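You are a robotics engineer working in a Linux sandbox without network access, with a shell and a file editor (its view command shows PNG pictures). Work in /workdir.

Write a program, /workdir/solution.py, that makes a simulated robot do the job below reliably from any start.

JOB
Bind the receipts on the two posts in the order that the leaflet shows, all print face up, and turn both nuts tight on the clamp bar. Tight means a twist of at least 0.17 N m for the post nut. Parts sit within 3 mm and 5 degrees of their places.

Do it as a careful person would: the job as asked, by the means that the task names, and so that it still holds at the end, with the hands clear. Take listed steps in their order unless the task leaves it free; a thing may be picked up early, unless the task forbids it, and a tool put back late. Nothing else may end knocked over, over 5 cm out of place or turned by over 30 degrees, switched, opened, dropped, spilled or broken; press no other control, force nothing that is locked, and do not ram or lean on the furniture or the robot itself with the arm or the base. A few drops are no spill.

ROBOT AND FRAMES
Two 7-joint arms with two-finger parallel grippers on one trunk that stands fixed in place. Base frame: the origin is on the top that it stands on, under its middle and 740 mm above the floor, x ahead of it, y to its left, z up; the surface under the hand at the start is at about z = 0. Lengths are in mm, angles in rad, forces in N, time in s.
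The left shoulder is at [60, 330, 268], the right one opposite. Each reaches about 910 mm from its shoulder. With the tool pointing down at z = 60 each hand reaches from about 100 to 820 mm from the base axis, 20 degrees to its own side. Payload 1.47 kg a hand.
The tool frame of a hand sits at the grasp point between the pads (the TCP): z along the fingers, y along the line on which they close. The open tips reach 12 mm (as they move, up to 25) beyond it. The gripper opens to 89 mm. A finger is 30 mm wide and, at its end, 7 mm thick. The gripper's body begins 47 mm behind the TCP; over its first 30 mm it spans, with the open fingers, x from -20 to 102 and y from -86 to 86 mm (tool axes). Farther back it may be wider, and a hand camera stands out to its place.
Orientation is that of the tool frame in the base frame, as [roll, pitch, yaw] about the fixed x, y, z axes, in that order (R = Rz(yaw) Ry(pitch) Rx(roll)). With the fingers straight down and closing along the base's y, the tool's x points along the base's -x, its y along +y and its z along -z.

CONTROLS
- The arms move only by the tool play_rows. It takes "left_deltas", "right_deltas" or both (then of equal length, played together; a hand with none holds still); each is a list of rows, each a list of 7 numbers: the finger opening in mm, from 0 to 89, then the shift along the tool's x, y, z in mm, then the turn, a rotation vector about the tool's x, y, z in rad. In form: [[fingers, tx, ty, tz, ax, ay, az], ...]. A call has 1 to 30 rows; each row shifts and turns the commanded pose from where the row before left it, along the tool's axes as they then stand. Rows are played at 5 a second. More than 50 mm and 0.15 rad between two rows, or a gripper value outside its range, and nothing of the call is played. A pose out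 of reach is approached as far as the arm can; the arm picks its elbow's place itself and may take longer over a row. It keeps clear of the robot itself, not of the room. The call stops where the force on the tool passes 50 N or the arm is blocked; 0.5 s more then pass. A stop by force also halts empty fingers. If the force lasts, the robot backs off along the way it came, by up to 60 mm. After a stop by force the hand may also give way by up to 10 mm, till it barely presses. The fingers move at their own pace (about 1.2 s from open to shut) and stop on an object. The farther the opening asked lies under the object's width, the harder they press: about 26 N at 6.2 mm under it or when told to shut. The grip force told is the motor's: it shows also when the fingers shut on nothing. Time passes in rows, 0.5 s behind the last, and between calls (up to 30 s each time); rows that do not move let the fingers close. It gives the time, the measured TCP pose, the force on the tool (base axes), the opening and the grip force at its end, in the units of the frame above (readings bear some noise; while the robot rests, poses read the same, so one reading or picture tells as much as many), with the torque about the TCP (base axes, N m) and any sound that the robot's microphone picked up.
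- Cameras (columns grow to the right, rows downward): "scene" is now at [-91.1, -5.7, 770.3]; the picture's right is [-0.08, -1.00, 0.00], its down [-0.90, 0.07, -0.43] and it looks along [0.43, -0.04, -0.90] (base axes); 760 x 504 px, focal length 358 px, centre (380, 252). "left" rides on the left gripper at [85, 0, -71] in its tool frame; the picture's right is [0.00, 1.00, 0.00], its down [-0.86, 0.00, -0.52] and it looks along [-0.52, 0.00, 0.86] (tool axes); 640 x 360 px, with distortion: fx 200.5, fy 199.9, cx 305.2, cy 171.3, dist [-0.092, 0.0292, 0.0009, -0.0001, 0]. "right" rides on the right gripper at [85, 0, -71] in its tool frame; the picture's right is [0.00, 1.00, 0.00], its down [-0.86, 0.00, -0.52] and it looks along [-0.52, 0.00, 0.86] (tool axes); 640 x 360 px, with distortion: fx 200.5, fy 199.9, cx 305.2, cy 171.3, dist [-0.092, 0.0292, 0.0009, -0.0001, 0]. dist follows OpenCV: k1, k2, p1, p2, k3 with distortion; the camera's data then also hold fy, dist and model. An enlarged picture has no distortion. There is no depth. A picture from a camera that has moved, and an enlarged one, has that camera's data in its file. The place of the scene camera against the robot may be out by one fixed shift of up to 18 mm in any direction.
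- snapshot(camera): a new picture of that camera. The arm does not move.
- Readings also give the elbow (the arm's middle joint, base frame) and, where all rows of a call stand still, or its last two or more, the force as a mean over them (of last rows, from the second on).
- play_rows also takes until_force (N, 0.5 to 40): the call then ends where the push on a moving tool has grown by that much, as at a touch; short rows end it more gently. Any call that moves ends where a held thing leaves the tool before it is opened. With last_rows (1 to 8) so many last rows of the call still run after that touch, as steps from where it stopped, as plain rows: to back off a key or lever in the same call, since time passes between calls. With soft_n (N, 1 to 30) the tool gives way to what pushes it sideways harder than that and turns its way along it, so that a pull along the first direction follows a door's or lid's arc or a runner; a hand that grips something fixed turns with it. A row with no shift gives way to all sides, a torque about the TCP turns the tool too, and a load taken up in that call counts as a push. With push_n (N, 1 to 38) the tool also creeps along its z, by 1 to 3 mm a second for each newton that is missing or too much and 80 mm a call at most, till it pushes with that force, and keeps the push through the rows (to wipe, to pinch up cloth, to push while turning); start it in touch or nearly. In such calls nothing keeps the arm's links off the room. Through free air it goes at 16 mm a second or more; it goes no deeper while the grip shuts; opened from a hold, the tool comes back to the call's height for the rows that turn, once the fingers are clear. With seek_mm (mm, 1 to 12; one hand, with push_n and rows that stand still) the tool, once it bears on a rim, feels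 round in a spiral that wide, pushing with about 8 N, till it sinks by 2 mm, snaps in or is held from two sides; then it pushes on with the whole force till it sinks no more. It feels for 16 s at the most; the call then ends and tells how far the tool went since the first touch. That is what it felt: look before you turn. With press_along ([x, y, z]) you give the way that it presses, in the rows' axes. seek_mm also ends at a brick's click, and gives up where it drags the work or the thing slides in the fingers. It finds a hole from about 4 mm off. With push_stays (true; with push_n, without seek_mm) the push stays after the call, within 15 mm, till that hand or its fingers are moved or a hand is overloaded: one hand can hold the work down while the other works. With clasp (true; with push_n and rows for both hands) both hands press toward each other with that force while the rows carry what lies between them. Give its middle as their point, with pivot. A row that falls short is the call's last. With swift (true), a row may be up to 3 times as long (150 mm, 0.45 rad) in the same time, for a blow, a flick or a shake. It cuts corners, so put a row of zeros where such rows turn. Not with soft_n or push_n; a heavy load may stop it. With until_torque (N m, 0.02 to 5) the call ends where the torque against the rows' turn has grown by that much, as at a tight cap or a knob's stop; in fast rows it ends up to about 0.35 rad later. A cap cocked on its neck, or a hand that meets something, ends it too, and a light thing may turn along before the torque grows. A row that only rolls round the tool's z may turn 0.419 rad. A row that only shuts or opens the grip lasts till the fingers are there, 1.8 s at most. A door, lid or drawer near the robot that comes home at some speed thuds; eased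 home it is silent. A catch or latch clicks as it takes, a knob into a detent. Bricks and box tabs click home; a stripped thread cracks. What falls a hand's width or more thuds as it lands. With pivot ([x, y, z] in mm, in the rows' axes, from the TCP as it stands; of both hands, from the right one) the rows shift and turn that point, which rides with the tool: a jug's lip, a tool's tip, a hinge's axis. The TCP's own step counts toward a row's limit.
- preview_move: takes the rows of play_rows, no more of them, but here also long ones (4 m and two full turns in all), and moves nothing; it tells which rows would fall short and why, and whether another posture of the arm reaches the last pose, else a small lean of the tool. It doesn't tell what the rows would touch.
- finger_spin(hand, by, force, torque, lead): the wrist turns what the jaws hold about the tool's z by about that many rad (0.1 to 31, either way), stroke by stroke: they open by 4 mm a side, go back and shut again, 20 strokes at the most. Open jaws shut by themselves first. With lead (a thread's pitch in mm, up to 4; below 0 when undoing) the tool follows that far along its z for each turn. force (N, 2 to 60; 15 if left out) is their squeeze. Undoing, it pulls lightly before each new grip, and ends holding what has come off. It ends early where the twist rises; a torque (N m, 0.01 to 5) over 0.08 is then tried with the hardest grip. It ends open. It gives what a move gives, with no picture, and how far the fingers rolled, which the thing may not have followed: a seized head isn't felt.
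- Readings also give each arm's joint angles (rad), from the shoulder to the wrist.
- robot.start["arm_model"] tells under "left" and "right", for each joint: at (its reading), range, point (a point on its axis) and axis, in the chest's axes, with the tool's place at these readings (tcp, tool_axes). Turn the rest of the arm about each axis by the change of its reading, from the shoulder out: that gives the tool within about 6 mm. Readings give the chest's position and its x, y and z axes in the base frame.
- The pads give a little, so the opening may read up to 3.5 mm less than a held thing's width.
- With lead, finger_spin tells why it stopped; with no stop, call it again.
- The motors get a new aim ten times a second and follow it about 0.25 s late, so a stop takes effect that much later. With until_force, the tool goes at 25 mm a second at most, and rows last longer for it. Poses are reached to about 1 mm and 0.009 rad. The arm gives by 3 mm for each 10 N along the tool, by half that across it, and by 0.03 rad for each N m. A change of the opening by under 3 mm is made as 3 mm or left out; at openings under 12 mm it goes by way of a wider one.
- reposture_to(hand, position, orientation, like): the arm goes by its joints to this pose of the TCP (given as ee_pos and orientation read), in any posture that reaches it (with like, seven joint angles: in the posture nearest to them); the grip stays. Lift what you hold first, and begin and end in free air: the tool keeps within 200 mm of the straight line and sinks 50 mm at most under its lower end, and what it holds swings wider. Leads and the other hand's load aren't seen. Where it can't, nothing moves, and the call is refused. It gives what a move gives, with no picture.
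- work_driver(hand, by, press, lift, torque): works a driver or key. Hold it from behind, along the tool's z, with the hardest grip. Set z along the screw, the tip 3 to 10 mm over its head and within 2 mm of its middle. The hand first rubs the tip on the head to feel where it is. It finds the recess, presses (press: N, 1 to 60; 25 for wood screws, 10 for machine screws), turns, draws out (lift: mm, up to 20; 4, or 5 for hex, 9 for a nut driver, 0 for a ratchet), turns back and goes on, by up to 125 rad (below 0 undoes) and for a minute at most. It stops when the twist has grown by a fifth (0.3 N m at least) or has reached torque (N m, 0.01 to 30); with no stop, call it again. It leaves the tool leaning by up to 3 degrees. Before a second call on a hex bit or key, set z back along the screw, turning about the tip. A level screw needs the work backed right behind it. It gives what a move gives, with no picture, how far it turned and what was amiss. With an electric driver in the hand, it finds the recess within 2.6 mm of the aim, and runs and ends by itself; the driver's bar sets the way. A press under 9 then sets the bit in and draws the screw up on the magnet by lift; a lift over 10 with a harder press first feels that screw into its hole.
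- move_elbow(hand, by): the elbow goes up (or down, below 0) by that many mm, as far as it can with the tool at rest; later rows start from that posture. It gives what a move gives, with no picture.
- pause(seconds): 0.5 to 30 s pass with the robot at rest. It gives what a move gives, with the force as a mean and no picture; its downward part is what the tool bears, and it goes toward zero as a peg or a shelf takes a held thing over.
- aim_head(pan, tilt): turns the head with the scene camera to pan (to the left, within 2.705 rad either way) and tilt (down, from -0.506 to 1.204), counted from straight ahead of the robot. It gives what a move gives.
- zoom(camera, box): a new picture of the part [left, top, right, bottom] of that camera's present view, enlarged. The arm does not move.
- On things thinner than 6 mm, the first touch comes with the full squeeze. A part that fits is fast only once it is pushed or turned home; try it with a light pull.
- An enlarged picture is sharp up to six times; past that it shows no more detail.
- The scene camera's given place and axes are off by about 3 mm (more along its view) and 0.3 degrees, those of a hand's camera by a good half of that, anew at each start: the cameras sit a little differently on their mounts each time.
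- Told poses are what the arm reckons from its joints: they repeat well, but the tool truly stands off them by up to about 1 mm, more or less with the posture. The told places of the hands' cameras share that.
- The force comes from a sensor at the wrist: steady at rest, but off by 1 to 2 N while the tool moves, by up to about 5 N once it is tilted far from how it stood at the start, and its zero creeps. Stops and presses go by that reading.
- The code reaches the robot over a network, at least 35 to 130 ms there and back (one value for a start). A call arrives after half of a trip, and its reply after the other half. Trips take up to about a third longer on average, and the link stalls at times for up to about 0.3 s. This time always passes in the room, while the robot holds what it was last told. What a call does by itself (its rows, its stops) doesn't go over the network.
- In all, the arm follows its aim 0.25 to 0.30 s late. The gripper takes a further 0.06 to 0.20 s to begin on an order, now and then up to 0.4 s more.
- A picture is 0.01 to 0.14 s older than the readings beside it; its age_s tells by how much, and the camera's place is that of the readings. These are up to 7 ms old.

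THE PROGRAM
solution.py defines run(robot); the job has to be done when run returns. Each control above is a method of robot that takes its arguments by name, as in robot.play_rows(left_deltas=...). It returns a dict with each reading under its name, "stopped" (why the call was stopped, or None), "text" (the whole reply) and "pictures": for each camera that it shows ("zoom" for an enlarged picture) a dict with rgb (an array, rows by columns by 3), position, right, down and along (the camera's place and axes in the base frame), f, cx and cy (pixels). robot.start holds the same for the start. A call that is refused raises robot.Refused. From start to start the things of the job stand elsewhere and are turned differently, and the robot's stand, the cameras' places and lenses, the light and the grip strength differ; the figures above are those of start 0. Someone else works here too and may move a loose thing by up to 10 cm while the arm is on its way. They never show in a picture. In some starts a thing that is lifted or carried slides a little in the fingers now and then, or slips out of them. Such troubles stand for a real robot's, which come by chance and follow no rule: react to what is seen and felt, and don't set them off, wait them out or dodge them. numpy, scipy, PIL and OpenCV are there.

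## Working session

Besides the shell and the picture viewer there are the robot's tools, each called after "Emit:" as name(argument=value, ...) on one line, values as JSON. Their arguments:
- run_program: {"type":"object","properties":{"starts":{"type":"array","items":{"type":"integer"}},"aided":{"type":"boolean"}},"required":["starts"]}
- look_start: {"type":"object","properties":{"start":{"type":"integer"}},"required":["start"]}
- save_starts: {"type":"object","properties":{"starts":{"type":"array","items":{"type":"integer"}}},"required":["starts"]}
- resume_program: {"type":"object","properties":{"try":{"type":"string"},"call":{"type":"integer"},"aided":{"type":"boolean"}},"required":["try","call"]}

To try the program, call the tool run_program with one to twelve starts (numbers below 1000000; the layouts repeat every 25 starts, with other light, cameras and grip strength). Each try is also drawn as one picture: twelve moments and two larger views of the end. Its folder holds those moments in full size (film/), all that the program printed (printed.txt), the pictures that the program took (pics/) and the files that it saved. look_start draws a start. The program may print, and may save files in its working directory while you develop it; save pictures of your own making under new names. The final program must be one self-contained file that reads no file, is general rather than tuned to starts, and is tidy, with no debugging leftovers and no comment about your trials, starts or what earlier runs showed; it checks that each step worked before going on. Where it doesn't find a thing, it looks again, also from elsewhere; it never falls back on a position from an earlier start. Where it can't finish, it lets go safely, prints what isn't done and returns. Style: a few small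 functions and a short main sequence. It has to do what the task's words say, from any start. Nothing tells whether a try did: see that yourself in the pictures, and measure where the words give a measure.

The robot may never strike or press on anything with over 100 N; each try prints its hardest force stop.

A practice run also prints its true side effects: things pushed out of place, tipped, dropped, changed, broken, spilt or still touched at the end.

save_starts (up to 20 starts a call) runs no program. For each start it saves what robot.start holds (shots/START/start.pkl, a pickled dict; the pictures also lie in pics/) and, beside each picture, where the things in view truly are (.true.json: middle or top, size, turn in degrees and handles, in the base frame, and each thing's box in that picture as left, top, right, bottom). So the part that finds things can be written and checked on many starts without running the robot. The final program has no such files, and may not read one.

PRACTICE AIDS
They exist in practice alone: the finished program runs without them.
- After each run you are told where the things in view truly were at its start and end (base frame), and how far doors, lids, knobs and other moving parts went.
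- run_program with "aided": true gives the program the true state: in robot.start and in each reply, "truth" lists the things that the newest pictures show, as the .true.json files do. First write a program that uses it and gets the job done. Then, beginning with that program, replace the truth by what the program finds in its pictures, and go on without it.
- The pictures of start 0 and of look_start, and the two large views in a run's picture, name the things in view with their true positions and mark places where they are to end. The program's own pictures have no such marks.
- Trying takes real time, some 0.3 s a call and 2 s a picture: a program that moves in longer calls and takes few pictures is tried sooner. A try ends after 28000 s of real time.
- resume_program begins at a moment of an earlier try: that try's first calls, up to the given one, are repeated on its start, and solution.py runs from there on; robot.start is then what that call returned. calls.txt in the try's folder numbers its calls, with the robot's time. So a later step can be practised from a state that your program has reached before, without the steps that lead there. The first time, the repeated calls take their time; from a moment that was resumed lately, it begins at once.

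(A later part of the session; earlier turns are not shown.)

```bash
cd /workdir; for s in 100 103 112 114 118 121 101 104 105 109 115 122; do echo "== $s"; grep -E "left the tool|take |50 N" runs/037_start$s/notes.txt | awk '/take /{t=$1; n=$4" "$5; next} {print "   +" $1-t "s", n, $2, $5,$6,$7, (index($0,"50 N")?"FORCE":""), "w", $11}' | cut -c1-100; done; grep -c "take " runs/037_start*/notes.txt | tr '\n' ' '
```

```text
== 100
   +7s cover [448.5 #30 [338.8 14.4 149.9  w 46.40
   +30s cover [448.5 #46 [352.5 10.2 34.8  w 48.80
   +4s green divider #220 [420.3 -205.1 150.0  w 48.10
   +35s green divider #240 [443.9 -217.7 37.0  w 47.50
   +19s green divider #250 [446.5 -225.6 40.0  w 47.50
   +6s blue wad #415 [180.1 -102.4 150.3  w 48.10
== 103
== 112
   +1s white wad #84 [389.5 -122.5 49.1  w 44.40
   +15s red divider #164 [341.9 12.9 97.9  w 46.00
   +5s blue wad #437 [359.1 -87.8 149.7  w 47.60
   +12s cover [356.6 #545 [342.5 19.3 123.6  w 47.20
== 114
== 118
   +7s cover [476.7 #48 [429.1 126.7 150.4  w 50.30
   +3s yellow wad #218 [205.0 237.0 148.5  w 47.60
   +47s purple divider #489 [193.6 -107.2 24.8  w 50.30
   +19s cover [193.1 #499 [195.1 -112.2 25.0 FORCE w 50.30
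   +1s cover [193.7 #500 [194.5 -112.4 25.1 FORCE w 66.30
   +4s cover [193.7 #501 [193.8 -110.2 150.2 FORCE w 66.30
   +9s cover [193.7 #502 [198.9 -521.2 298.6 FORCE w 66.30
   +15s cover [193.7 #506 [192.9 -113.2 147.7 FORCE w 88.70
   +17s cover [193.7 #508 [193.5 -117.2 107.0 FORCE w 66.60
   +22s cover [193.7 #509 [194.3 -118.7 19.6 FORCE w 67.30
   +23s cover [193.7 #510 [194.0 -118.5 22.6 FORCE w 66.60
   +24s cover [193.7 #511 [194.5 -119.1 25.2 FORCE w 50.30
   +2s cover [193.6 #512 [194.5 -119.2 25.6 FORCE w 66.00
   +4s cover [193.6 #513 [192.7 -116.9 150.8 FORCE w 66.00
   +9s cover [193.6 #514 [201.3 519.6 298.9 FORCE w 66.00
   +15s cover [193.6 #518 [154.8 -116.9 150.0 FORCE w 88.70
   +17s cover [193.6 #520 [167.6 -122.0 106.2 FORCE w 66.60
   +23s cover [193.6 #521 [189.7 -122.1 22.8 FORCE w 66.60
   +24s cover [193.6 #522 [189.5 -123.0 24.9 FORCE w 66.60
   +26s cover [193.6 #523 [189.7 -122.4 25.3 FORCE w 56.80
   +1s cover [189.6 #524 [183.1 -122.3 49.2 FORCE w 56.80
   +3s cover [189.6 #525 [155.9 -121.1 149.9 FORCE w 56.80
   +8s cover [189.6 #528 [286.9 -159.7 150.3 FORCE w 56.80
   +11s cover [189.6 #532 [335.7 -59.2 127.0 FORCE w 56.80
   +12s cover [189.6 #534 [335.8 -59.3 122.9 FORCE w 56.80
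   +13s cover [189.6 #535 [335.5 -60.3 119.1 FORCE w 56.80
   +14s cover [189.6 #536 [335.7 -59.8 115.5 FORCE w 56.80
   +15s cover [189.6 #537 [335.5 -59.6 111.4 FORCE w 56.80
   +16s cover [189.6 #538 [335.8 -59.8 107.5 FORCE w 56.80
   +17s cover [189.6 #539 [336.2 -59.9 103.3 FORCE w 56.80
   +19s cover [189.6 #540 [335.8 -59.6 99.4 FORCE w 56.80
   +20s cover [189.6 #541 [336.0 -59.8 95.4 FORCE w 56.80
   +21s cover [189.6 #542 [335.8 -59.7 95.3 FORCE w 56.80
   +22s cover [189.6 #543 [335.8 -59.7 93.9 FORCE w 56.80
   +39s cover [189.6 #544 [334.3 -59.5 89.5 FORCE w 56.80
   +41s cover [189.6 #545 [334.0 -59.8 89.8 FORCE w 66.00
   +43s cover [189.6 #546 [343.2 -67.8 147.0 FORCE w 66.00
   +45s cover [189.6 #548 [278.6 -149.1 146.7 FORCE w 88.70
   +46s cover [189.6 #550 [278.8 -149.1 146.7 FORCE w 88.70
   +47s cover [189.6 #551 [278.8 -149.3 150.2 FORCE w 88.70
   +52s cover [189.6 #552 [199.2 -519.6 300.2 FORCE w 88.70
   +59s cover [189.6 #556 [235.2 -111.4 149.8 FORCE w 88.70
   +64s cover [189.6 #560 [199.6 -520.3 300.0 FORCE w 88.70
   +72s cover [189.6 #572 [378.8 -468.2 299.9 FORCE w 88.70
   +76s cover [189.6 #578 [342.1 -168.9 299.6 FORCE w 88.70
   +81s cover [189.6 #583 [129.3 -5.2 149.8 FORCE w 88.70
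   +82s cover [189.6 #585 [130.6 -3.6 112.1 FORCE w 27.90
   +87s cover [189.6 #586 [130.7 -4.2 25.2 FORCE w 27.90
   +88s cover [189.6 #587 [130.9 -3.9 26.4 FORCE w 27.90
   +90s cover [189.6 #588 [130.9 -4.0 26.3 FORCE w 18.00
   +1s clamp bar #589 [130.8 -4.0 50.9 FORCE w 18.00
   +3s clamp bar #590 [130.8 -4.3 149.8 FORCE w 18.00
   +7s clamp bar #595 [367.9 28.7 150.0 FORCE w 18.00
   +10s clamp bar #599 [318.9 -68.8 128.3 FORCE w 18.00
   +11s clamp bar #601 [319.3 -68.2 123.8 FORCE w 18.00
   +13s clamp bar #602 [319.5 -67.9 120.1 FORCE w 18.00
   +14s clamp bar #603 [319.0 -67.5 115.7 FORCE w 18.00
   +15s clamp bar #604 [319.0 -68.4 112.3 FORCE w 18.00
   +16s clamp bar #605 [319.0 -68.3 107.5 FORCE w 18.00
   +17s clamp bar #606 [319.2 -68.3 104.1 FORCE w 18.00
   +18s clamp bar #607 [318.9 -68.3 100.0 FORCE w 18.00
   +19s clamp bar #608 [318.9 -68.0 95.9 FORCE w 18.00
   +20s clamp bar #609 [319.2 -68.3 95.4 FORCE w 18.00
   +21s clamp bar #610 [319.2 -68.0 95.3 FORCE w 18.00
   +29s clamp bar #611 [318.9 -70.5 92.2 FORCE w 18.00
   +30s clamp bar #612 [318.8 -70.4 92.2 FORCE w 27.20
   +31s clamp bar #613 [318.2 -69.5 150.4 FORCE w 27.20
   +33s clamp bar #615 [232.0 -109.5 149.9 FORCE w 88.70
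   +38s clamp bar #619 [199.9 -519.3 300.0 FORCE w 88.70
   +46s clamp bar #628 [470.1 -135.4 150.0 FORCE w 88.70
   +47s clamp bar #630 [485.7 -136.3 114.7 FORCE w 35.40
   +52s clamp bar #631 [485.9 -136.0 27.7 FORCE w 35.40
   +53s clamp bar #632 [485.4 -135.8 30.1 FORCE w 35.40
   +55s clamp bar #633 [485.5 -135.8 30.1 FORCE w 23.10
   +1s nut [485.7 #634 [485.7 -135.5 55.5 FORCE w 23.10
   +3s nut [485.7 #635 [485.2 -135.8 150.2 FORCE w 23.10
   +10s nut [485.7 #642 [267.1 -25.9 149.6 FORCE w 23.10
   +12s nut [485.7 #646 [349.9 -98.0 130.2 FORCE w 23.10
   +13s nut [485.7 #648 [350.0 -97.5 126.9 FORCE w 23.10
   +14s nut [485.7 #649 [350.3 -98.7 122.3 FORCE w 23.10
   +15s nut [485.7 #650 [349.7 -97.9 118.8 FORCE w 23.10
   +16s nut [485.7 #651 [350.0 -97.6 114.6 FORCE w 23.10
   +18s nut [485.7 #652 [349.7 -98.7 109.9 FORCE w 23.10
   +21s nut [485.7 #653 [349.6 -99.4 109.2 FORCE w 23.10
   +22s nut [485.7 #654 [349.5 -99.6 109.1 FORCE w 36.70
   +24s nut [485.7 #655 [350.4 -97.3 105.7 FORCE w 36.70
   +27s nut [485.7 #656 [350.4 -97.7 105.7 FORCE w 36.70
   +29s nut [485.7 #657 [349.7 -98.9 105.5 FORCE w 23.10
   +34s nut [485.7 #658 [351.3 -97.7 104.7 FORCE w 23.10
   +36s nut [485.7 #659 [351.4 -97.6 104.7 FORCE w 37.10
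   +37s nut [485.7 #660 [348.5 -98.5 104.7 FORCE w 37.10
   +40s nut [485.7 #661 [348.6 -98.7 104.2 FORCE w 37.10
   +42s nut [485.7 #662 [349.2 -97.5 104.6 FORCE w 23.10
   +47s nut [485.7 #663 [349.4 -100.1 103.7 FORCE w 23.10
   +48s nut [485.7 #664 [349.5 -100.1 103.7 FORCE w 37.10
   +49s nut [485.7 #665 [348.6 -96.9 105.8 FORCE w 37.10
   +53s nut [485.7 #666 [348.6 -96.8 105.5 FORCE w 37.10
   +55s nut [485.7 #667 [348.1 -97.7 105.2 FORCE w 23.10
   +60s nut [485.7 #668 [349.0 -99.8 104.7 FORCE w 23.10
   +62s nut [485.7 #669 [349.0 -99.8 104.6 FORCE w 37.10
   +63s nut [485.7 #670 [349.6 -96.5 105.6 FORCE w 37.10
   +67s nut [485.7 #671 [349.3 -95.9 105.6 FORCE w 37.10
   +69s nut [485.7 #672 [349.1 -96.8 105.6 FORCE w 23.10
   +73s nut [485.7 #673 [349.7 -98.7 104.8 FORCE w 23.10
   +75s nut [485.7 #674 [349.7 -98.7 104.8 FORCE w 37.10
   +76s nut [485.7 #675 [349.0 -95.9 104.7 FORCE w 37.10
   +79s nut [485.7 #676 [349.4 -95.7 105.3 FORCE w 37.10
   +81s nut [485.7 #677 [349.3 -96.4 105.1 FORCE w 23.10
   +86s nut [485.7 #678 [349.3 -98.4 104.4 FORCE w 23.10
   +88s nut [485.7 #679 [349.3 -98.5 104.4 FORCE w 37.10
   +89s nut [485.7 #680 [350.1 -96.5 105.5 FORCE w 37.10
   +93s nut [485.7 #681 [350.4 -96.5 105.6 FORCE w 37.10
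   +95s nut [485.7 #682 [350.2 -96.9 105.5 FORCE w 23.10
   +100s nut [485.7 #683 [350.2 -97.4 104.8 FORCE w 23.10
   +102s nut [485.7 #684 [350.1 -97.4 104.7 FORCE w 37.10
   +103s nut [485.7 #685 [349.4 -97.6 104.6 FORCE w 37.10
   +107s nut [485.7 #686 [349.5 -97.3 104.6 FORCE w 37.10
   +109s nut [485.7 #687 [349.8 -97.0 105.2 FORCE w 23.10
   +114s nut [485.7 #688 [349.9 -98.2 104.2 FORCE w 23.10
   +116s nut [485.7 #689 [349.9 -98.2 104.1 FORCE w 37.10
   +118s nut [485.7 #690 [349.8 -98.2 105.0 FORCE w 37.10
   +121s nut [485.7 #691 [349.7 -97.8 105.0 FORCE w 37.10
   +123s nut [485.7 #692 [349.6 -97.5 105.2 FORCE w 23.10
   +125s nut [485.7 #693 [349.9 -97.2 105.0 FORCE w 23.10
   +126s nut [485.7 #694 [349.9 -97.2 105.0 FORCE w 34.30
   +127s nut [485.7 #695 [350.2 -97.8 150.2 FORCE w 34.30
   +130s nut [485.7 #697 [278.5 -153.6 150.3 FORCE w 88.40
   +131s nut [485.7 #699 [278.3 -153.7 149.8 FORCE w 88.40
   +136s nut [485.7 #700 [201.4 -520.8 300.6 FORCE w 88.40
   +142s nut [485.7 #705 [225.8 -115.1 149.8 FORCE w 88.40
   +146s nut [485.7 #707 [199.6 -520.2 300.2 FORCE w 88.40
   +153s nut [485.7 #716 [338.8 -98.6 149.4 FORCE w 88.40
   +155s nut [485.7 #718 [350.2 -97.4 149.8 FORCE w 34.70
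   +158s nut [485.7 #719 [349.8 -97.3 103.6 FORCE w 34.70
   +159s nut [485.7 #720 [349.9 -97.3 104.8 FORCE w 34.70
   +160s nut [485.7 #721 [350.0 -97.6 105.7 FORCE w 24.50
   +3s nut [350.1 #722 [350.4 -97.5 149.5 FORCE w 24.50
   +4s nut [350.1 #723 [350.2 -97.4 149.6 FORCE w 24.50
   +7s nut [350.1 #730 [244.4 -52.0 149.8 FORCE w 24.10
   +8s nut [350.1 #732 [350.3 -97.8 149.8 FORCE w 23.10
   +10s nut [350.1 #733 [349.9 -97.4 140.5 FORCE w 23.10
   +11s nut [350.1 #734 [350.1 -97.3 124.2 FORCE w 17.30
   +13s nut [350.1 #735 [350.5 -97.5 121.7 FORCE w 34.00
   +14s nut [350.1 #736 [350.3 -97.5 147.7 FORCE w 34.00
   +15s nut [350.1 #737 [350.3 -97.5 147.7 FORCE w 43.90
   +19s nut [350.1 #738 [199.6 -520.1 297.5 FORCE w 43.90
   +25s nut [350.1 #743 [255.0 -119.8 149.2 FORCE w 88.70
   +30s nut [350.1 #745 [199.8 -520.1 300.1 FORCE w 88.70
   +37s nut [350.1 #754 [180.3 47.7 150.8 FORCE w 88.70
   +39s nut [350.1 #756 [196.5 50.4 117.6 FORCE w 35.40
   +43s nut [350.1 #757 [196.5 51.0 30.3 FORCE w 35.40
   +44s nut [350.1 #758 [196.6 50.9 32.7 FORCE w 35.40
   +46s nut [350.1 #759 [196.6 50.9 32.7 FORCE w 24.80
   +2s nut [195.9 #760 [196.3 50.2 57.4 FORCE w 24.80
   +3s nut [195.9 #761 [196.5 50.7 149.8 FORCE w 24.80
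   +6s nut [195.9 #768 [257.1 -165.0 149.1 FORCE w 24.80
   +9s nut [195.9 #772 [352.9 -97.8 132.7 FORCE w 24.80
   +10s nut [195.9 #774 [353.0 -97.7 128.4 FORCE w 24.80
   +11s nut [195.9 #775 [353.1 -97.7 124.2 FORCE w 24.80
   +13s nut [195.9 #776 [353.5 -98.2 124.0 FORCE w 24.80
   +14s nut [195.9 #777 [353.4 -98.8 124.0 FORCE w 24.80
   +31s nut [195.9 #778 [351.3 -98.2 123.7 FORCE w 24.80
   +32s nut [195.9 #779 [351.9 -97.4 123.3 FORCE w 24.80
   +50s nut [195.9 #780 [349.8 -98.1 123.0 FORCE w 24.80
   +51s nut [195.9 #781 [348.9 -96.5 146.0 FORCE w 24.80
   +53s nut [195.9 #788 [389.7 5.5 146.2 FORCE w 24.80
   +56s nut [195.9 #792 [354.5 -99.7 131.8 FORCE w 24.80
   +57s nut [195.9 #794 [355.9 -98.5 128.5 FORCE w 24.80
   +58s nut [195.9 #795 [355.1 -98.4 124.2 FORCE w 24.80
   +59s nut [195.9 #796 [355.1 -98.9 122.7 FORCE w 24.80
   +61s nut [195.9 #797 [355.3 -99.0 122.7 FORCE w 24.80
   +78s nut [195.9 #798 [353.6 -98.2 122.5 FORCE w 24.80
   +79s nut [195.9 #799 [353.9 -97.1 122.6 FORCE w 24.80
   +96s nut [195.9 #800 [351.3 -96.4 122.3 FORCE w 24.80
   +98s nut [195.9 #801 [352.1 -93.3 146.5 FORCE w 24.80
   +101s nut [195.9 #808 [246.4 -82.9 146.5 FORCE w 24.80
   +104s nut [195.9 #812 [354.3 -99.3 130.6 FORCE w 24.80
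   +105s nut [195.9 #814 [354.7 -99.2 127.0 FORCE w 24.80
   +106s nut [195.9 #815 [354.5 -99.1 122.8 FORCE w 24.80
   +107s nut [195.9 #816 [354.8 -99.5 122.3 FORCE w 24.80
   +108s nut [195.9 #817 [354.7 -99.5 122.3 FORCE w 24.80
   +126s nut [195.9 #818 [354.1 -102.0 121.8 FORCE w 24.80
   +127s nut [195.9 #819 [353.1 -100.9 121.8 FORCE w 24.80
   +144s nut [195.9 #820 [351.9 -102.5 121.9 FORCE w 24.80
   +145s nut [195.9 #821 [349.6 -101.0 146.2 FORCE w 24.80
   +148s nut [195.9 #828 [451.3 -52.3 145.4 FORCE w 24.50
   +150s nut [195.9 #832 [352.1 -100.4 128.8 FORCE w 24.50
   +152s nut [195.9 #834 [353.3 -100.0 125.0 FORCE w 24.50
   +153s nut [195.9 #835 [353.6 -100.3 121.6 FORCE w 24.50
   +154s nut [195.9 #836 [353.4 -100.3 121.6 FORCE w 24.50
   +155s nut [195.9 #837 [353.7 -100.6 121.6 FORCE w 24.50
   +172s nut [195.9 #838 [351.9 -100.3 120.0 FORCE w 23.10
   +174s nut [195.9 #839 [351.6 -98.6 119.9 FORCE w 23.10
   +191s nut [195.9 #840 [350.8 -97.4 119.9 FORCE w 23.10
   +192s nut [195.9 #841 [351.2 -95.2 145.8 FORCE w 23.10
   +196s nut [195.9 #848 [307.4 3.1 146.2 FORCE w 23.10
   +199s nut [195.9 #852 [352.9 -98.2 130.0 FORCE w 23.10
   +200s nut [195.9 #854 [352.9 -98.1 126.3 FORCE w 23.10
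   +202s nut [195.9 #855 [353.0 -98.5 121.5 FORCE w 23.10
   +203s nut [195.9 #856 [352.8 -98.4 119.9 FORCE w 23.10
   +204s nut [195.9 #857 [352.9 -98.6 119.9 FORCE w 23.10
   +221s nut [195.9 #858 [351.5 -98.5 119.9 FORCE w 23.10
   +223s nut [195.9 #859 [351.6 -97.4 119.6 FORCE w 23.10
   +240s nut [195.9 #860 [350.2 -96.2 119.6 FORCE w 23.10
   +241s nut [195.9 #861 [350.4 -93.8 145.8 FORCE w 23.10
   +244s nut [195.9 #868 [337.7 -205.2 145.9 FORCE w 23.10
   +246s nut [195.9 #872 [351.9 -97.1 127.2 FORCE w 23.10
   +248s nut [195.9 #874 [351.9 -97.6 123.8 FORCE w 23.10
   +249s nut [195.9 #875 [352.1 -96.5 119.6 FORCE w 23.10
   +250s nut [195.9 #876 [352.4 -96.9 119.6 FORCE w 23.10
   +251s nut [195.9 #877 [352.7 -97.2 119.5 FORCE w 23.10
   +268s nut [195.9 #878 [350.9 -96.8 119.6 FORCE w 23.10
   +269s nut [195.9 #879 [351.4 -95.6 119.2 FORCE w 23.10
   +287s nut [195.9 #880 [349.4 -94.0 119.0 FORCE w 23.10
   +288s nut [195.9 #881 [349.3 -92.6 145.8 FORCE w 23.10
   +291s nut [195.9 #882 [193.5 49.8 147.4 FORCE w 23.10
   +292s nut [195.9 #883 [192.9 50.5 65.1 FORCE w 23.10
   +295s nut [195.9 #884 [192.9 50.2 29.8 FORCE w 23.10
   +296s nut [195.9 #885 [192.9 50.2 29.8 FORCE w 33.70
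   +298s nut [195.9 #886 [192.9 50.2 146.8 FORCE w 33.70
   +299s nut [195.9 #887 [192.9 50.2 146.7 FORCE w 43.50
   +303s nut [195.9 #888 [190.6 518.9 297.7 FORCE w 43.50
   +309s nut [195.9 #893 [254.0 -119.6 150.2 FORCE w 88.70
   +314s nut [195.9 #895 [200.8 -519.8 300.5 FORCE w 88.70
   +321s nut [195.9 #904 [179.0 49.3 149.6 FORCE w 88.40
   +323s nut [195.9 #906 [192.3 52.8 114.9 FORCE w 35.70
   +328s nut [195.9 #907 [193.2 52.5 28.1 FORCE w 35.40
   +329s nut [195.9 #908 [193.1 52.6 29.5 FORCE w 35.70
   +331s nut [195.9 #909 [193.1 52.6 29.6 FORCE w 24.80
   +1s nut [192.8 #910 [192.6 52.8 54.7 FORCE w 24.80
   +3s nut [192.8 #911 [192.1 53.0 149.7 FORCE w 24.80
   +6s nut [192.8 #918 [242.9 -140.6 149.0 FORCE w 24.80
   +9s nut [192.8 #922 [353.6 -97.5 128.9 FORCE w 24.80
   +10s nut [192.8 #924 [352.9 -96.9 124.9 FORCE w 24.80
   +11s nut [192.8 #925 [353.3 -97.5 121.0 FORCE w 24.80
   +12s nut [192.8 #926 [353.7 -97.8 120.9 FORCE w 24.80
   +13s nut [192.8 #927 [353.9 -98.3 120.7 FORCE w 24.80
   +31s nut [192.8 #928 [352.4 -98.1 120.7 FORCE w 24.80
   +32s nut [192.8 #929 [352.6 -96.9 120.5 FORCE w 24.80
   +49s nut [192.8 #930 [350.9 -97.5 120.3 FORCE w 24.80
   +50s nut [192.8 #931 [349.8 -95.8 146.3 FORCE w 24.80
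   +53s nut [192.8 #938 [416.3 -8.8 146.3 FORCE w 24.80
   +55s nut [192.8 #942 [351.8 -99.0 129.5 FORCE w 24.80
   +57s nut [192.8 #944 [353.2 -97.9 125.2 FORCE w 24.80
   +58s nut [192.8 #945 [353.4 -98.1 121.9 FORCE w 24.80
   +59s nut [192.8 #946 [353.4 -98.2 120.1 FORCE w 24.80
   +60s nut [192.8 #947 [353.9 -99.0 120.1 FORCE w 24.80
   +77s nut [192.8 #948 [352.3 -98.0 119.9 FORCE w 24.80
   +79s nut [192.8 #949 [351.8 -97.1 119.9 FORCE w 24.50
   +96s nut [192.8 #950 [350.0 -98.2 119.6 FORCE w 24.50
   +97s nut [192.8 #951 [348.5 -96.4 146.0 FORCE w 24.50
   +100s nut [192.8 #958 [250.0 -55.6 146.4 FORCE w 24.50
   +104s nut [192.8 #968 [433.0 -91.2 150.3 FORCE w 24.50
   +107s nut [192.8 #972 [352.7 -98.8 130.1 FORCE w 24.50
   +108s nut [192.8 #974 [354.0 -98.2 125.8 FORCE w 24.50
   +109s nut [192.8 #975 [353.3 -98.1 121.5 FORCE w 24.50
   +110s nut [192.8 #976 [353.7 -98.7 119.7 FORCE w 24.50
   +111s nut [192.8 #977 [354.1 -99.4 119.6 FORCE w 24.50
   +113s nut [192.8 #978 [354.6 -99.9 119.5 FORCE w 24.50
   +130s nut [192.8 #979 [353.0 -99.3 119.2 FORCE w 24.50
   +131s nut [192.8 #980 [352.3 -98.0 118.5 FORCE w 22.80
   +149s nut [192.8 #981 [352.6 -98.5 116.5 FORCE w 22.80
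   +150s nut [192.8 #982 [352.0 -97.8 147.9 FORCE w 22.80
   +154s nut [192.8 #989 [307.8 -198.7 147.2 FORCE w 22.80
   +155s nut [192.8 #991 [307.7 -198.3 150.3 FORCE w 22.80
   +158s nut [192.8 #992 [192.1 52.2 150.0 FORCE w 22.80
   +159s nut [192.8 #993 [191.9 52.2 65.8 FORCE w 22.80
   +162s nut [192.8 #994 [192.8 52.2 30.7 FORCE w 22.80
   +163s nut [192.8 #995 [192.8 52.1 30.7 FORCE w 34.30
   +165s nut [192.8 #996 [191.8 51.8 150.6 FORCE w 34.30
   +166s nut [192.8 #997 [191.8 51.7 150.5 FORCE w 44.50
   +170s nut [192.8 #998 [197.1 519.9 301.4 FORCE w 44.50
   +176s nut [192.8 #1003 [256.6 -118.7 150.3 FORCE w 88.70
   +181s nut [192.8 #1005 [199.8 -519.8 300.8 FORCE w 88.70
   +188s nut [192.8 #1014 [178.2 48.0 149.2 FORCE w 88.70
   +190s nut [192.8 #1016 [191.1 51.1 114.9 FORCE w 35.40
   +194s nut [192.8 #1017 [191.6 50.9 27.7 FORCE w 35.40
   +195s nut [192.8 #1018 [191.6 50.8 29.8 FORCE w 35.40
   +197s nut [192.8 #1019 [191.6 51.0 29.6 FORCE w 24.80
   +2s nut [191.4 #1020 [191.5 51.3 54.6 FORCE w 24.80
   +4s nut [191.4 #1021 [191.8 51.5 149.9 FORCE w 24.80
   +6s nut [191.4 #1028 [236.6 -112.8 149.2 FORCE w 24.80
   +10s nut [191.4 #1038 [415.2 -50.6 149.5 FORCE w 24.80
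   +14s nut [191.4 #1048 [295.8 -178.9 150.0 FORCE w 24.80
   +17s nut [191.4 #1052 [351.9 -97.6 128.8 FORCE w 24.80
   +18s nut [191.4 #1054 [352.0 -97.1 124.2 FORCE w 24.80
   +19s nut [191.4 #1055 [351.1 -97.6 121.0 FORCE w 24.80
   +20s nut [191.4 #1056 [350.7 -97.4 121.0 FORCE w 24.80
   +21s nut [191.4 #1057 [351.1 -97.6 121.0 FORCE w 24.80
   +39s nut [191.4 #1058 [349.1 -97.7 120.6 FORCE w 24.50
   +40s nut [191.4 #1059 [349.0 -96.5 119.9 FORCE w 24.50
   +57s nut [191.4 #1060 [347.9 -95.3 119.6 FORCE w 24.50
   +58s nut [191.4 #1061 [347.8 -93.6 145.9 FORCE w 24.50
   +61s nut [191.4 #1068 [362.6 11.8 146.7 FORCE w 24.50
   +64s nut [191.4 #1072 [353.7 -98.8 128.3 FORCE w 24.50
   +65s nut [191.4 #1074 [353.1 -98.5 125.8 FORCE w 24.50
   +66s nut [191.4 #1075 [353.4 -97.9 121.3 FORCE w 24.50
   +67s nut [191.4 #1076 [353.4 -98.8 119.5 FORCE w 24.50
   +68s nut [191.4 #1077 [353.5 -99.1 119.5 FORCE w 24.50
   +85s nut [191.4 #1078 [352.5 -100.7 118.7 FORCE w 23.50
   +87s nut [191.4 #1079 [351.7 -100.2 117.8 FORCE w 22.80
   +104s nut [191.4 #1080 [351.1 -100.2 116.9 FORCE w 22.80
   +105s nut [191.4 #1081 [353.0 -100.0 146.4 FORCE w 22.80
   +109s nut [191.4 #1088 [267.5 -32.9 146.0 FORCE w 22.80
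   +112s nut [191.4 #1092 [353.1 -102.9 129.5 FORCE w 22.80
   +113s nut [191.4 #1094 [354.4 -98.9 124.7 FORCE w 22.80
   +114s nut [191.4 #1095 [353.8 -99.0 120.9 FORCE w 22.80
   +115s nut [191.4 #1096 [354.5 -99.2 117.5 FORCE w 22.80
   +116s nut [191.4 #1097 [354.7 -99.4 117.3 FORCE w 22.80
   +118s nut [191.4 #1098 [354.7 -99.4 117.3 FORCE w 22.80
   +135s nut [191.4 #1099 [354.4 -100.9 116.9 FORCE w 22.80
   +136s nut [191.4 #1100 [352.8 -100.5 117.0 FORCE w 22.80
   +153s nut [191.4 #1101 [354.0 -100.7 116.8 FORCE w 22.80
   +155s nut [191.4 #1102 [355.2 -100.2 147.6 FORCE w 22.80
   +157s nut [191.4 #1109 [462.7 -112.0 147.6 FORCE w 22.80
   +158s nut [191.4 #1111 [462.6 -111.9 151.0 FORCE w 22.80
   +161s nut [191.4 #1112 [191.6 51.2 149.8 FORCE w 22.80
   +162s nut [191.4 #1113 [190.8 50.9 65.9 FORCE w 22.80
   +164s nut [191.4 #1114 [191.1 51.0 30.4 FORCE w 22.80
   +165s nut [191.4 #1115 [191.1 51.0 30.4 FORCE w 34.30
   +167s nut [191.4 #1116 [190.8 51.0 151.1 FORCE w 34.30
   +168s nut [191.4 #1117 [190.8 51.0 151.0 FORCE w 44.50
   +172s nut [191.4 #1118 [200.0 519.6 301.3 FORCE w 44.50
   +179s nut [191.4 #1123 [257.1 -118.3 150.9 FORCE w 88.70
   +183s nut [191.4 #1125 [200.9 -519.8 299.7 FORCE w 88.70
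   +191s nut [191.4 #1134 [341.6 -100.2 149.8 FORCE w 88.70
   +192s nut [191.4 #1136 [353.2 -98.7 150.1 FORCE w 34.70
   +195s nut [191.4 #1137 [352.6 -99.0 103.6 FORCE w 34.70
   +196s nut [191.4 #1138 [352.5 -99.0 106.1 FORCE w 34.70
   +198s nut [191.4 #1139 [352.4 -98.9 106.0 FORCE w 24.80
   +2s nut [352.8 #1140 [352.3 -99.4 150.6 FORCE w 25.50
   +4s nut [352.8 #1141 [352.2 -99.4 150.3 FORCE w 25.50
   +6s nut [352.8 #1148 [270.6 -69.1 149.6 FORCE w 16.00
   +7s nut [352.8 #1149 [270.6 -68.9 149.5 FORCE w 25.80
   +11s nut [352.8 #1150 [199.8 -520.3 300.1 FORCE w 25.80
== 121
   +36s binder back #47 [273.0 -570.0 38.7  w 49.60
   +5s cover [270.2 #61 [280.5 -482.5 150.1  w 49.60
   +6s orange divider #336 [251.7 -181.7 149.6  w 48.10
   +37s orange divider #357 [276.4 -228.9 30.2  w 47.70
   +7s orange divider #372 [328.8 153.9 148.9  w 47.10
== 101
   +5s green divider #437 [304.1 -101.9 150.2  w 45.90
   +4s green divider #494 [276.9 -117.1 118.5  w 45.90
== 104
   +3s cover [404.1 #23 [408.8 194.0 149.9  w 49.90
   +2s green divider #233 [278.5 -75.5 98.0  w 48.00
   +2s green divider #265 [278.8 -70.5 99.7  w 47.30
== 105
   +75s orange divider #377 [302.8 -139.9 72.9  w 47.50
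== 109
   +24s white wad #101 [291.6 -45.8 111.6  w 48.50
   +46s red divider #183 [162.5 -21.5 27.1  w 48.80
== 115
   +5s red divider #243 [363.0 154.3 149.6  w 48.40
   +1s red divider #316 [355.8 146.0 107.9  w 44.50
   +10s red divider #355 [286.9 78.4 150.5  w 47.50
== 122
runs/037_start100/notes.txt:29 runs/037_start101/notes.txt:42 runs/037_start103/notes.txt:18 runs/037_start104/notes.txt:21 runs/037_start105/notes.txt:13 runs/037_start109/notes.txt:34 runs/037_start112/notes.txt:30 runs/037_start114/notes.txt:18 runs/037_start115/notes.txt:10 runs/037_start118/notes.txt:26 runs/037_start121/notes.txt:28 runs/037_start122/notes.txt:15 
```

```bash
cd /workdir && python dev/s.py '037_start1[01][0348]' | grep -v "^$" | cut -c1-260 | awk '/037_start10[48]|037_start110/{skip=1} /037_start10[03]|037_start11[48]/{skip=0} !skip' | head -60
```

```text
037_start100 |cov 
   Setback: the right hand was stopped on its way  (after #30)
   |cov(MISS#46 s-0.2 w49) <lean0.25r> |cov |whi L61 P61 S-0 |red <lean0.25l> |yel 
   Setback: the yellow wad does not lie in its seat  (after #194)
   |gre 
   Setback: the right hand was stopped on its way  (after #220)
   |gre(MISS#240 s5.1 w48) <lean0.25r> |gre(MISS#250 s4.3 w48) |gre(MISS#260 s4.6 w48) |gre(MISS#272 s4.4 w48) <lean0.25r> |gre |pin L34 P33 S-0 |ora L15 P13 S-2 |blu(MISS#400 s9.4 w65) |blu 
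   Setback: the right hand was stopped on its way  (after #415)
   |blu |pur L19 P19 S-2 |cov L4 P4 S-2 |cla <lean0.50r> [!#668 reach] |nut(MISS#668 s10.1 w35) <lean0.50r> |nut |nut 
   Setback: the nut does not lie in its seat  (after #823)
   |nut |nut 
   Setback: the nut does not lie in its seat  (after #930)
   |nut |nut T5.5/0.28 |nut T4.7/0.24 |nut 
   Done: the receipts are bound and both nuts are tight.
   T1.6/0.34 
   end: robot time 1454, calls 1117, cpu 80
037_start103 <lean0.25r> |bin(MISS#22 s-1.4 w70) |cov |whi(MISS#68 s8.7 w65) |whi |red <lean0.25l> |yel |gre |pin L32 P1 <lean0.45l> |ora |blu L20 P20 S0 |pur |cov L4 P0 |cla |nut |nut |nut T5.5/0.37 |nut T4.3/0.32 |nut 
   Done: the receipts are bound and both nuts are tight.
   T0.8/0.34 
   end: robot time 1066, calls 807, cpu 57
037_start114 |bin(MISS#21 s-1.6 w70) |cov |whi |red L61 P42 S-1 |yel L66 P65 S0 |gre L29 P-0 |pin <lean0.25r> |ora |blu |pur L21 P20 S-1 |cov L23 P5 S-1 |cla L24 P23 S5 P5 S1 |nut |nut 
   Setback: the nut does not lie in its seat  (after #602)
   |nut |nut T5.7/0.36 |nut T5.1/0.22 
   Setback: the binder has moved  (after #782)
   |nut 
   Done: the receipts are bound and both nuts are tight.
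   T0.8/0.24 
   end: robot time 1167, calls 820, cpu 61
037_start118 |cov(MISS#25 s1.1 w50) |cov 
   Setback: the right hand was stopped on its way  (after #48)
   |cov(MISS#66 s15.0 w67) <lean0.25l> |cov(MISS#74 s12.8 w67) |cov(MISS#82 s11.4 w67) <lean0.25l> 
   Setback: the cover could not be gripped  (after #88)
   <lean0.25l> |cov |whi |red |yel 
   Setback: the yellow wad slipped out  (after #218)
   <lean0.25l> |yel L47 P1 |gre L29 P29 S-2 |pin <lean0.25l> |ora |blu |pur L3 P-0 |cov(MISS#489 s0.4 w50) [!#499 STOP] |cov(MISS#499 s0.8 w50) [!#500 STOP] [!#501 STOP] [!#502 STOP] [!#506 STOP] [!#508 STOP] [!#509 STOP] [!#510 STOP] [!#511 STOP] |cov(MISS#51
   Setback: the cover does not lie in its seat  (after #549)
   [!#550 STOP] [!#551 STOP] [!#552 STOP] [!#556 STOP] [!#560 STOP] [!#572 STOP] [!#578 STOP] [!#583 STOP] [!#585 STOP] [!#586 STOP] [!#587 STOP] [!#588 STOP] |cla [!#589 STOP] [!#590 STOP] [!#595 STOP] [!#599 STOP] [!#601 STOP] [!#602 STOP] [!#603 STOP] [!#60
   Setback: the nut does not lie in its seat  (after #698)
   [!#699 STOP] [!#700 STOP] [!#705 STOP] [!#707 STOP] [!#716 STOP] [!#718 STOP] [!#719 STOP] [!#720 STOP] [!#721 STOP] |nut [!#722 STOP] [!#723 STOP] [!#730 STOP] 
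   Setback: the nut is not in the hand as it should be  (after #731)
   [!#732 STOP] [!#733 STOP] [!#734 STOP] [!#735 STOP] [!#736 STOP] [!#737 STOP] [!#738 STOP] [!#743 STOP] [!#745 STOP] [!#754 STOP] [!#756 STOP] [!#757 STOP] [!#758 STOP] [!#759 STOP] |nut [!#760 STOP] [!#761 STOP] [!#768 STOP] [!#772 STOP] [!#774 STOP] [!#77
   Setback: the nut does not go onto the posts  (after #881)
   [!#882 STOP] [!#883 STOP] [!#884 STOP] [!#885 STOP] [!#886 STOP] [!#887 STOP] [!#888 STOP] [!#893 STOP] [!#895 STOP] [!#904 STOP] [!#906 STOP] [!#907 STOP] [!#908 STOP] [!#909 STOP] |nut [!#910 STOP] [!#911 STOP] [!#918 STOP] [!#922 STOP] [!#924 STOP] [!#92
   Setback: the nut is not in the hand as it should be  (after #990)
   [!#991 STOP] [!#992 STOP] [!#993 STOP] [!#994 STOP] [!#995 STOP] [!#996 STOP] [!#997 STOP] [!#998 STOP] [!#1003 STOP] [!#1005 STOP] [!#1014 STOP] [!#1016 STOP] [!#1017 STOP] [!#1018 STOP] [!#1019 STOP] |nut [!#1020 STOP] [!#1021 STOP] [!#1028 STOP] [!#1038 
   Setback: the nut is not in the hand as it should be  (after #1110)
   [!#1111 STOP] [!#1112 STOP] [!#1113 STOP] [!#1114 STOP] [!#1115 STOP] [!#1116 STOP] [!#1117 STOP] [!#1118 STOP] [!#1123 STOP] [!#1125 STOP] [!#1134 STOP] [!#1136 STOP] [!#1137 STOP] [!#1138 STOP] [!#1139 STOP] |nut [!#1140 STOP] [!#1141 STOP] [!#1148 STOP] 
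   Setback: the right hand was stopped on its way  (after #1148)
   [!#1149 STOP] [!#1150 STOP] 
   Not done: the right hand was stopped on its way. Still to do: nut, nut, the last tightening.
   end: robot time 1808, calls 1151, cpu 96
```

```bash
cd /workdir; ls; wc -l src/*.py; cat build.py; cat src/a_head.py
```

```text
build.py
dev
mont.py
pics
runs
shots
solution.py
src
src_v1
src_v2
src_v3
start0
view
   90 src/a_head.py
  271 src/b_see.py
  211 src/c_move.py
  649 src/d_job.py
   71 src/z_debug.py
 1292 total
import sys,re
"""build.py [final | extra.py]"""
arg=sys.argv[1:] 
text=''.join(open('/workdir/src/'+f).read() for f in('a_head.py','b_see.py','c_move.py','d_job.py'))
if arg==['final']:
    text=''.join(l for l in text.splitlines(True) if not l.rstrip().endswith('#D'))
else:
    text+=''.join('\n\n'+open(a).read() for a in arg)+open('/workdir/src/z_debug.py').read()
compile(text,'solution.py','exec')
open('/workdir/solution.py','w').write(text);print(len(text.splitlines()),'lines')
"""Binds the receipts: wads, dividers, cover and clamp bar go onto the posts, then both nuts are turned tight.

Lengths are in mm, angles in rad. A pose is a 4x4 matrix in the base frame. A part's frame lies in the middle
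of its top face, x along its length, y toward its holes, z out of its print.
"""
import contextlib
import itertools
from dataclasses import dataclass, field, replace

import cv2
import numpy as np
from scipy.spatial.transform import Rotation


@dataclass(frozen=True)
class Part:
    name: str
    size: tuple           # length, width, thickness
    colour: tuple         # log red/green, log blue/green and log brightness, each against the wood of the top
    holes: tuple = ()     # x, y, radius
    tab: float = None     # y of a divider's tab
    shade: float = 0.35   # how far the log brightness may stray
    rounding: float = 0   # radius of its edges
    label: tuple = field(default=(), compare=False)   # left, bottom, right, top
    load: tuple = field(default=(), compare=False)    # blocks that stand on it and hide its edges


def punched(y):
    return (-40, y, 3.25), (40, y, 3.25)


def wad(name, colour):
    return Part(name + " wad", WAD_SIZE, colour, punched(15.5))


def divider(name, colour, tab):
    return Part(name + " divider", (130, 55, 1.5), colour, punched(15.5), tab=tab, shade=0.5)


WAD_SIZE = (130, 55, 12)
NAVY = (-0.37, 0.57, -0.62)
BACK = Part("binder back", (156, 70, 9), NAVY, label=(-66.1, 5.8, 54.1, 25.2), rounding=2.3)
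COVER = Part("cover", (134, 57, 3), NAVY, punched(15.5), label=(-38, -21, 38, -1))
BAR = Part("clamp bar", (120, 18, 9), (-0.22, 0.34, 0.35), punched(0), shade=0.7)
BAR_ON_EDGE = replace(BAR, size=(120, 9, 18), holes=())
NUT = Part("nut", (25, 25, 16), (-0.2, 0.31, -0.85), ((0, 0, 2.85),), shade=0.5)
FINGERS = Part("fingers", (30, 104, 0), NUT.colour, shade=1)
LEAFLET_ORDER = (
    wad("white", (-0.2, 0.28, 0.5)), divider("red", (0.79, 0.26, -0.31), -20.6),
    wad("yellow", (-0.15, -0.22, 0.36)), divider("green", (-0.93, -0.2, -0.37), -6.9),
    wad("pink", (0.11, 0.38, 0.3)), divider("orange", (0.37, -0.3, 0), 6.9),
    wad("blue", (-0.44, 0.5, 0.3)), divider("purple", (0.2, 0.99, -0.12), 20.6),
    COVER, BAR)
POSTS = np.array([[-46, 15.5, 78], [34, 15.5, 78]])   # their tips, in the frame of the back


# ---------------------------------------------------------------- poses

def pose(position=(0, 0, 0), turn=(0, 0, 0)):
    matrix = np.eye(4)
    matrix[:3, :3] = Rotation.from_rotvec(turn).as_matrix()
    matrix[:3, 3] = position
    return matrix


def level(x, y, z, yaw=0.0):
    return pose((x, y, z), (0, 0, yaw))


def apply(matrix, points):
    return np.asarray(points, float) @ matrix[:3, :3].T + matrix[:3, 3]


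def turn_of(matrix):
    return Rotation.from_matrix(matrix[:3, :3]).as_rotvec()


def yaw_of(matrix):
    return np.arctan2(matrix[1, 0], matrix[0, 0])


def tilt_of(matrix):
    return np.arccos(min(1.0, abs(matrix[2, 2])))


def wrap(angle):
    return (angle + np.pi) % (2 * np.pi) - np.pi


inv = np.linalg.inv
```

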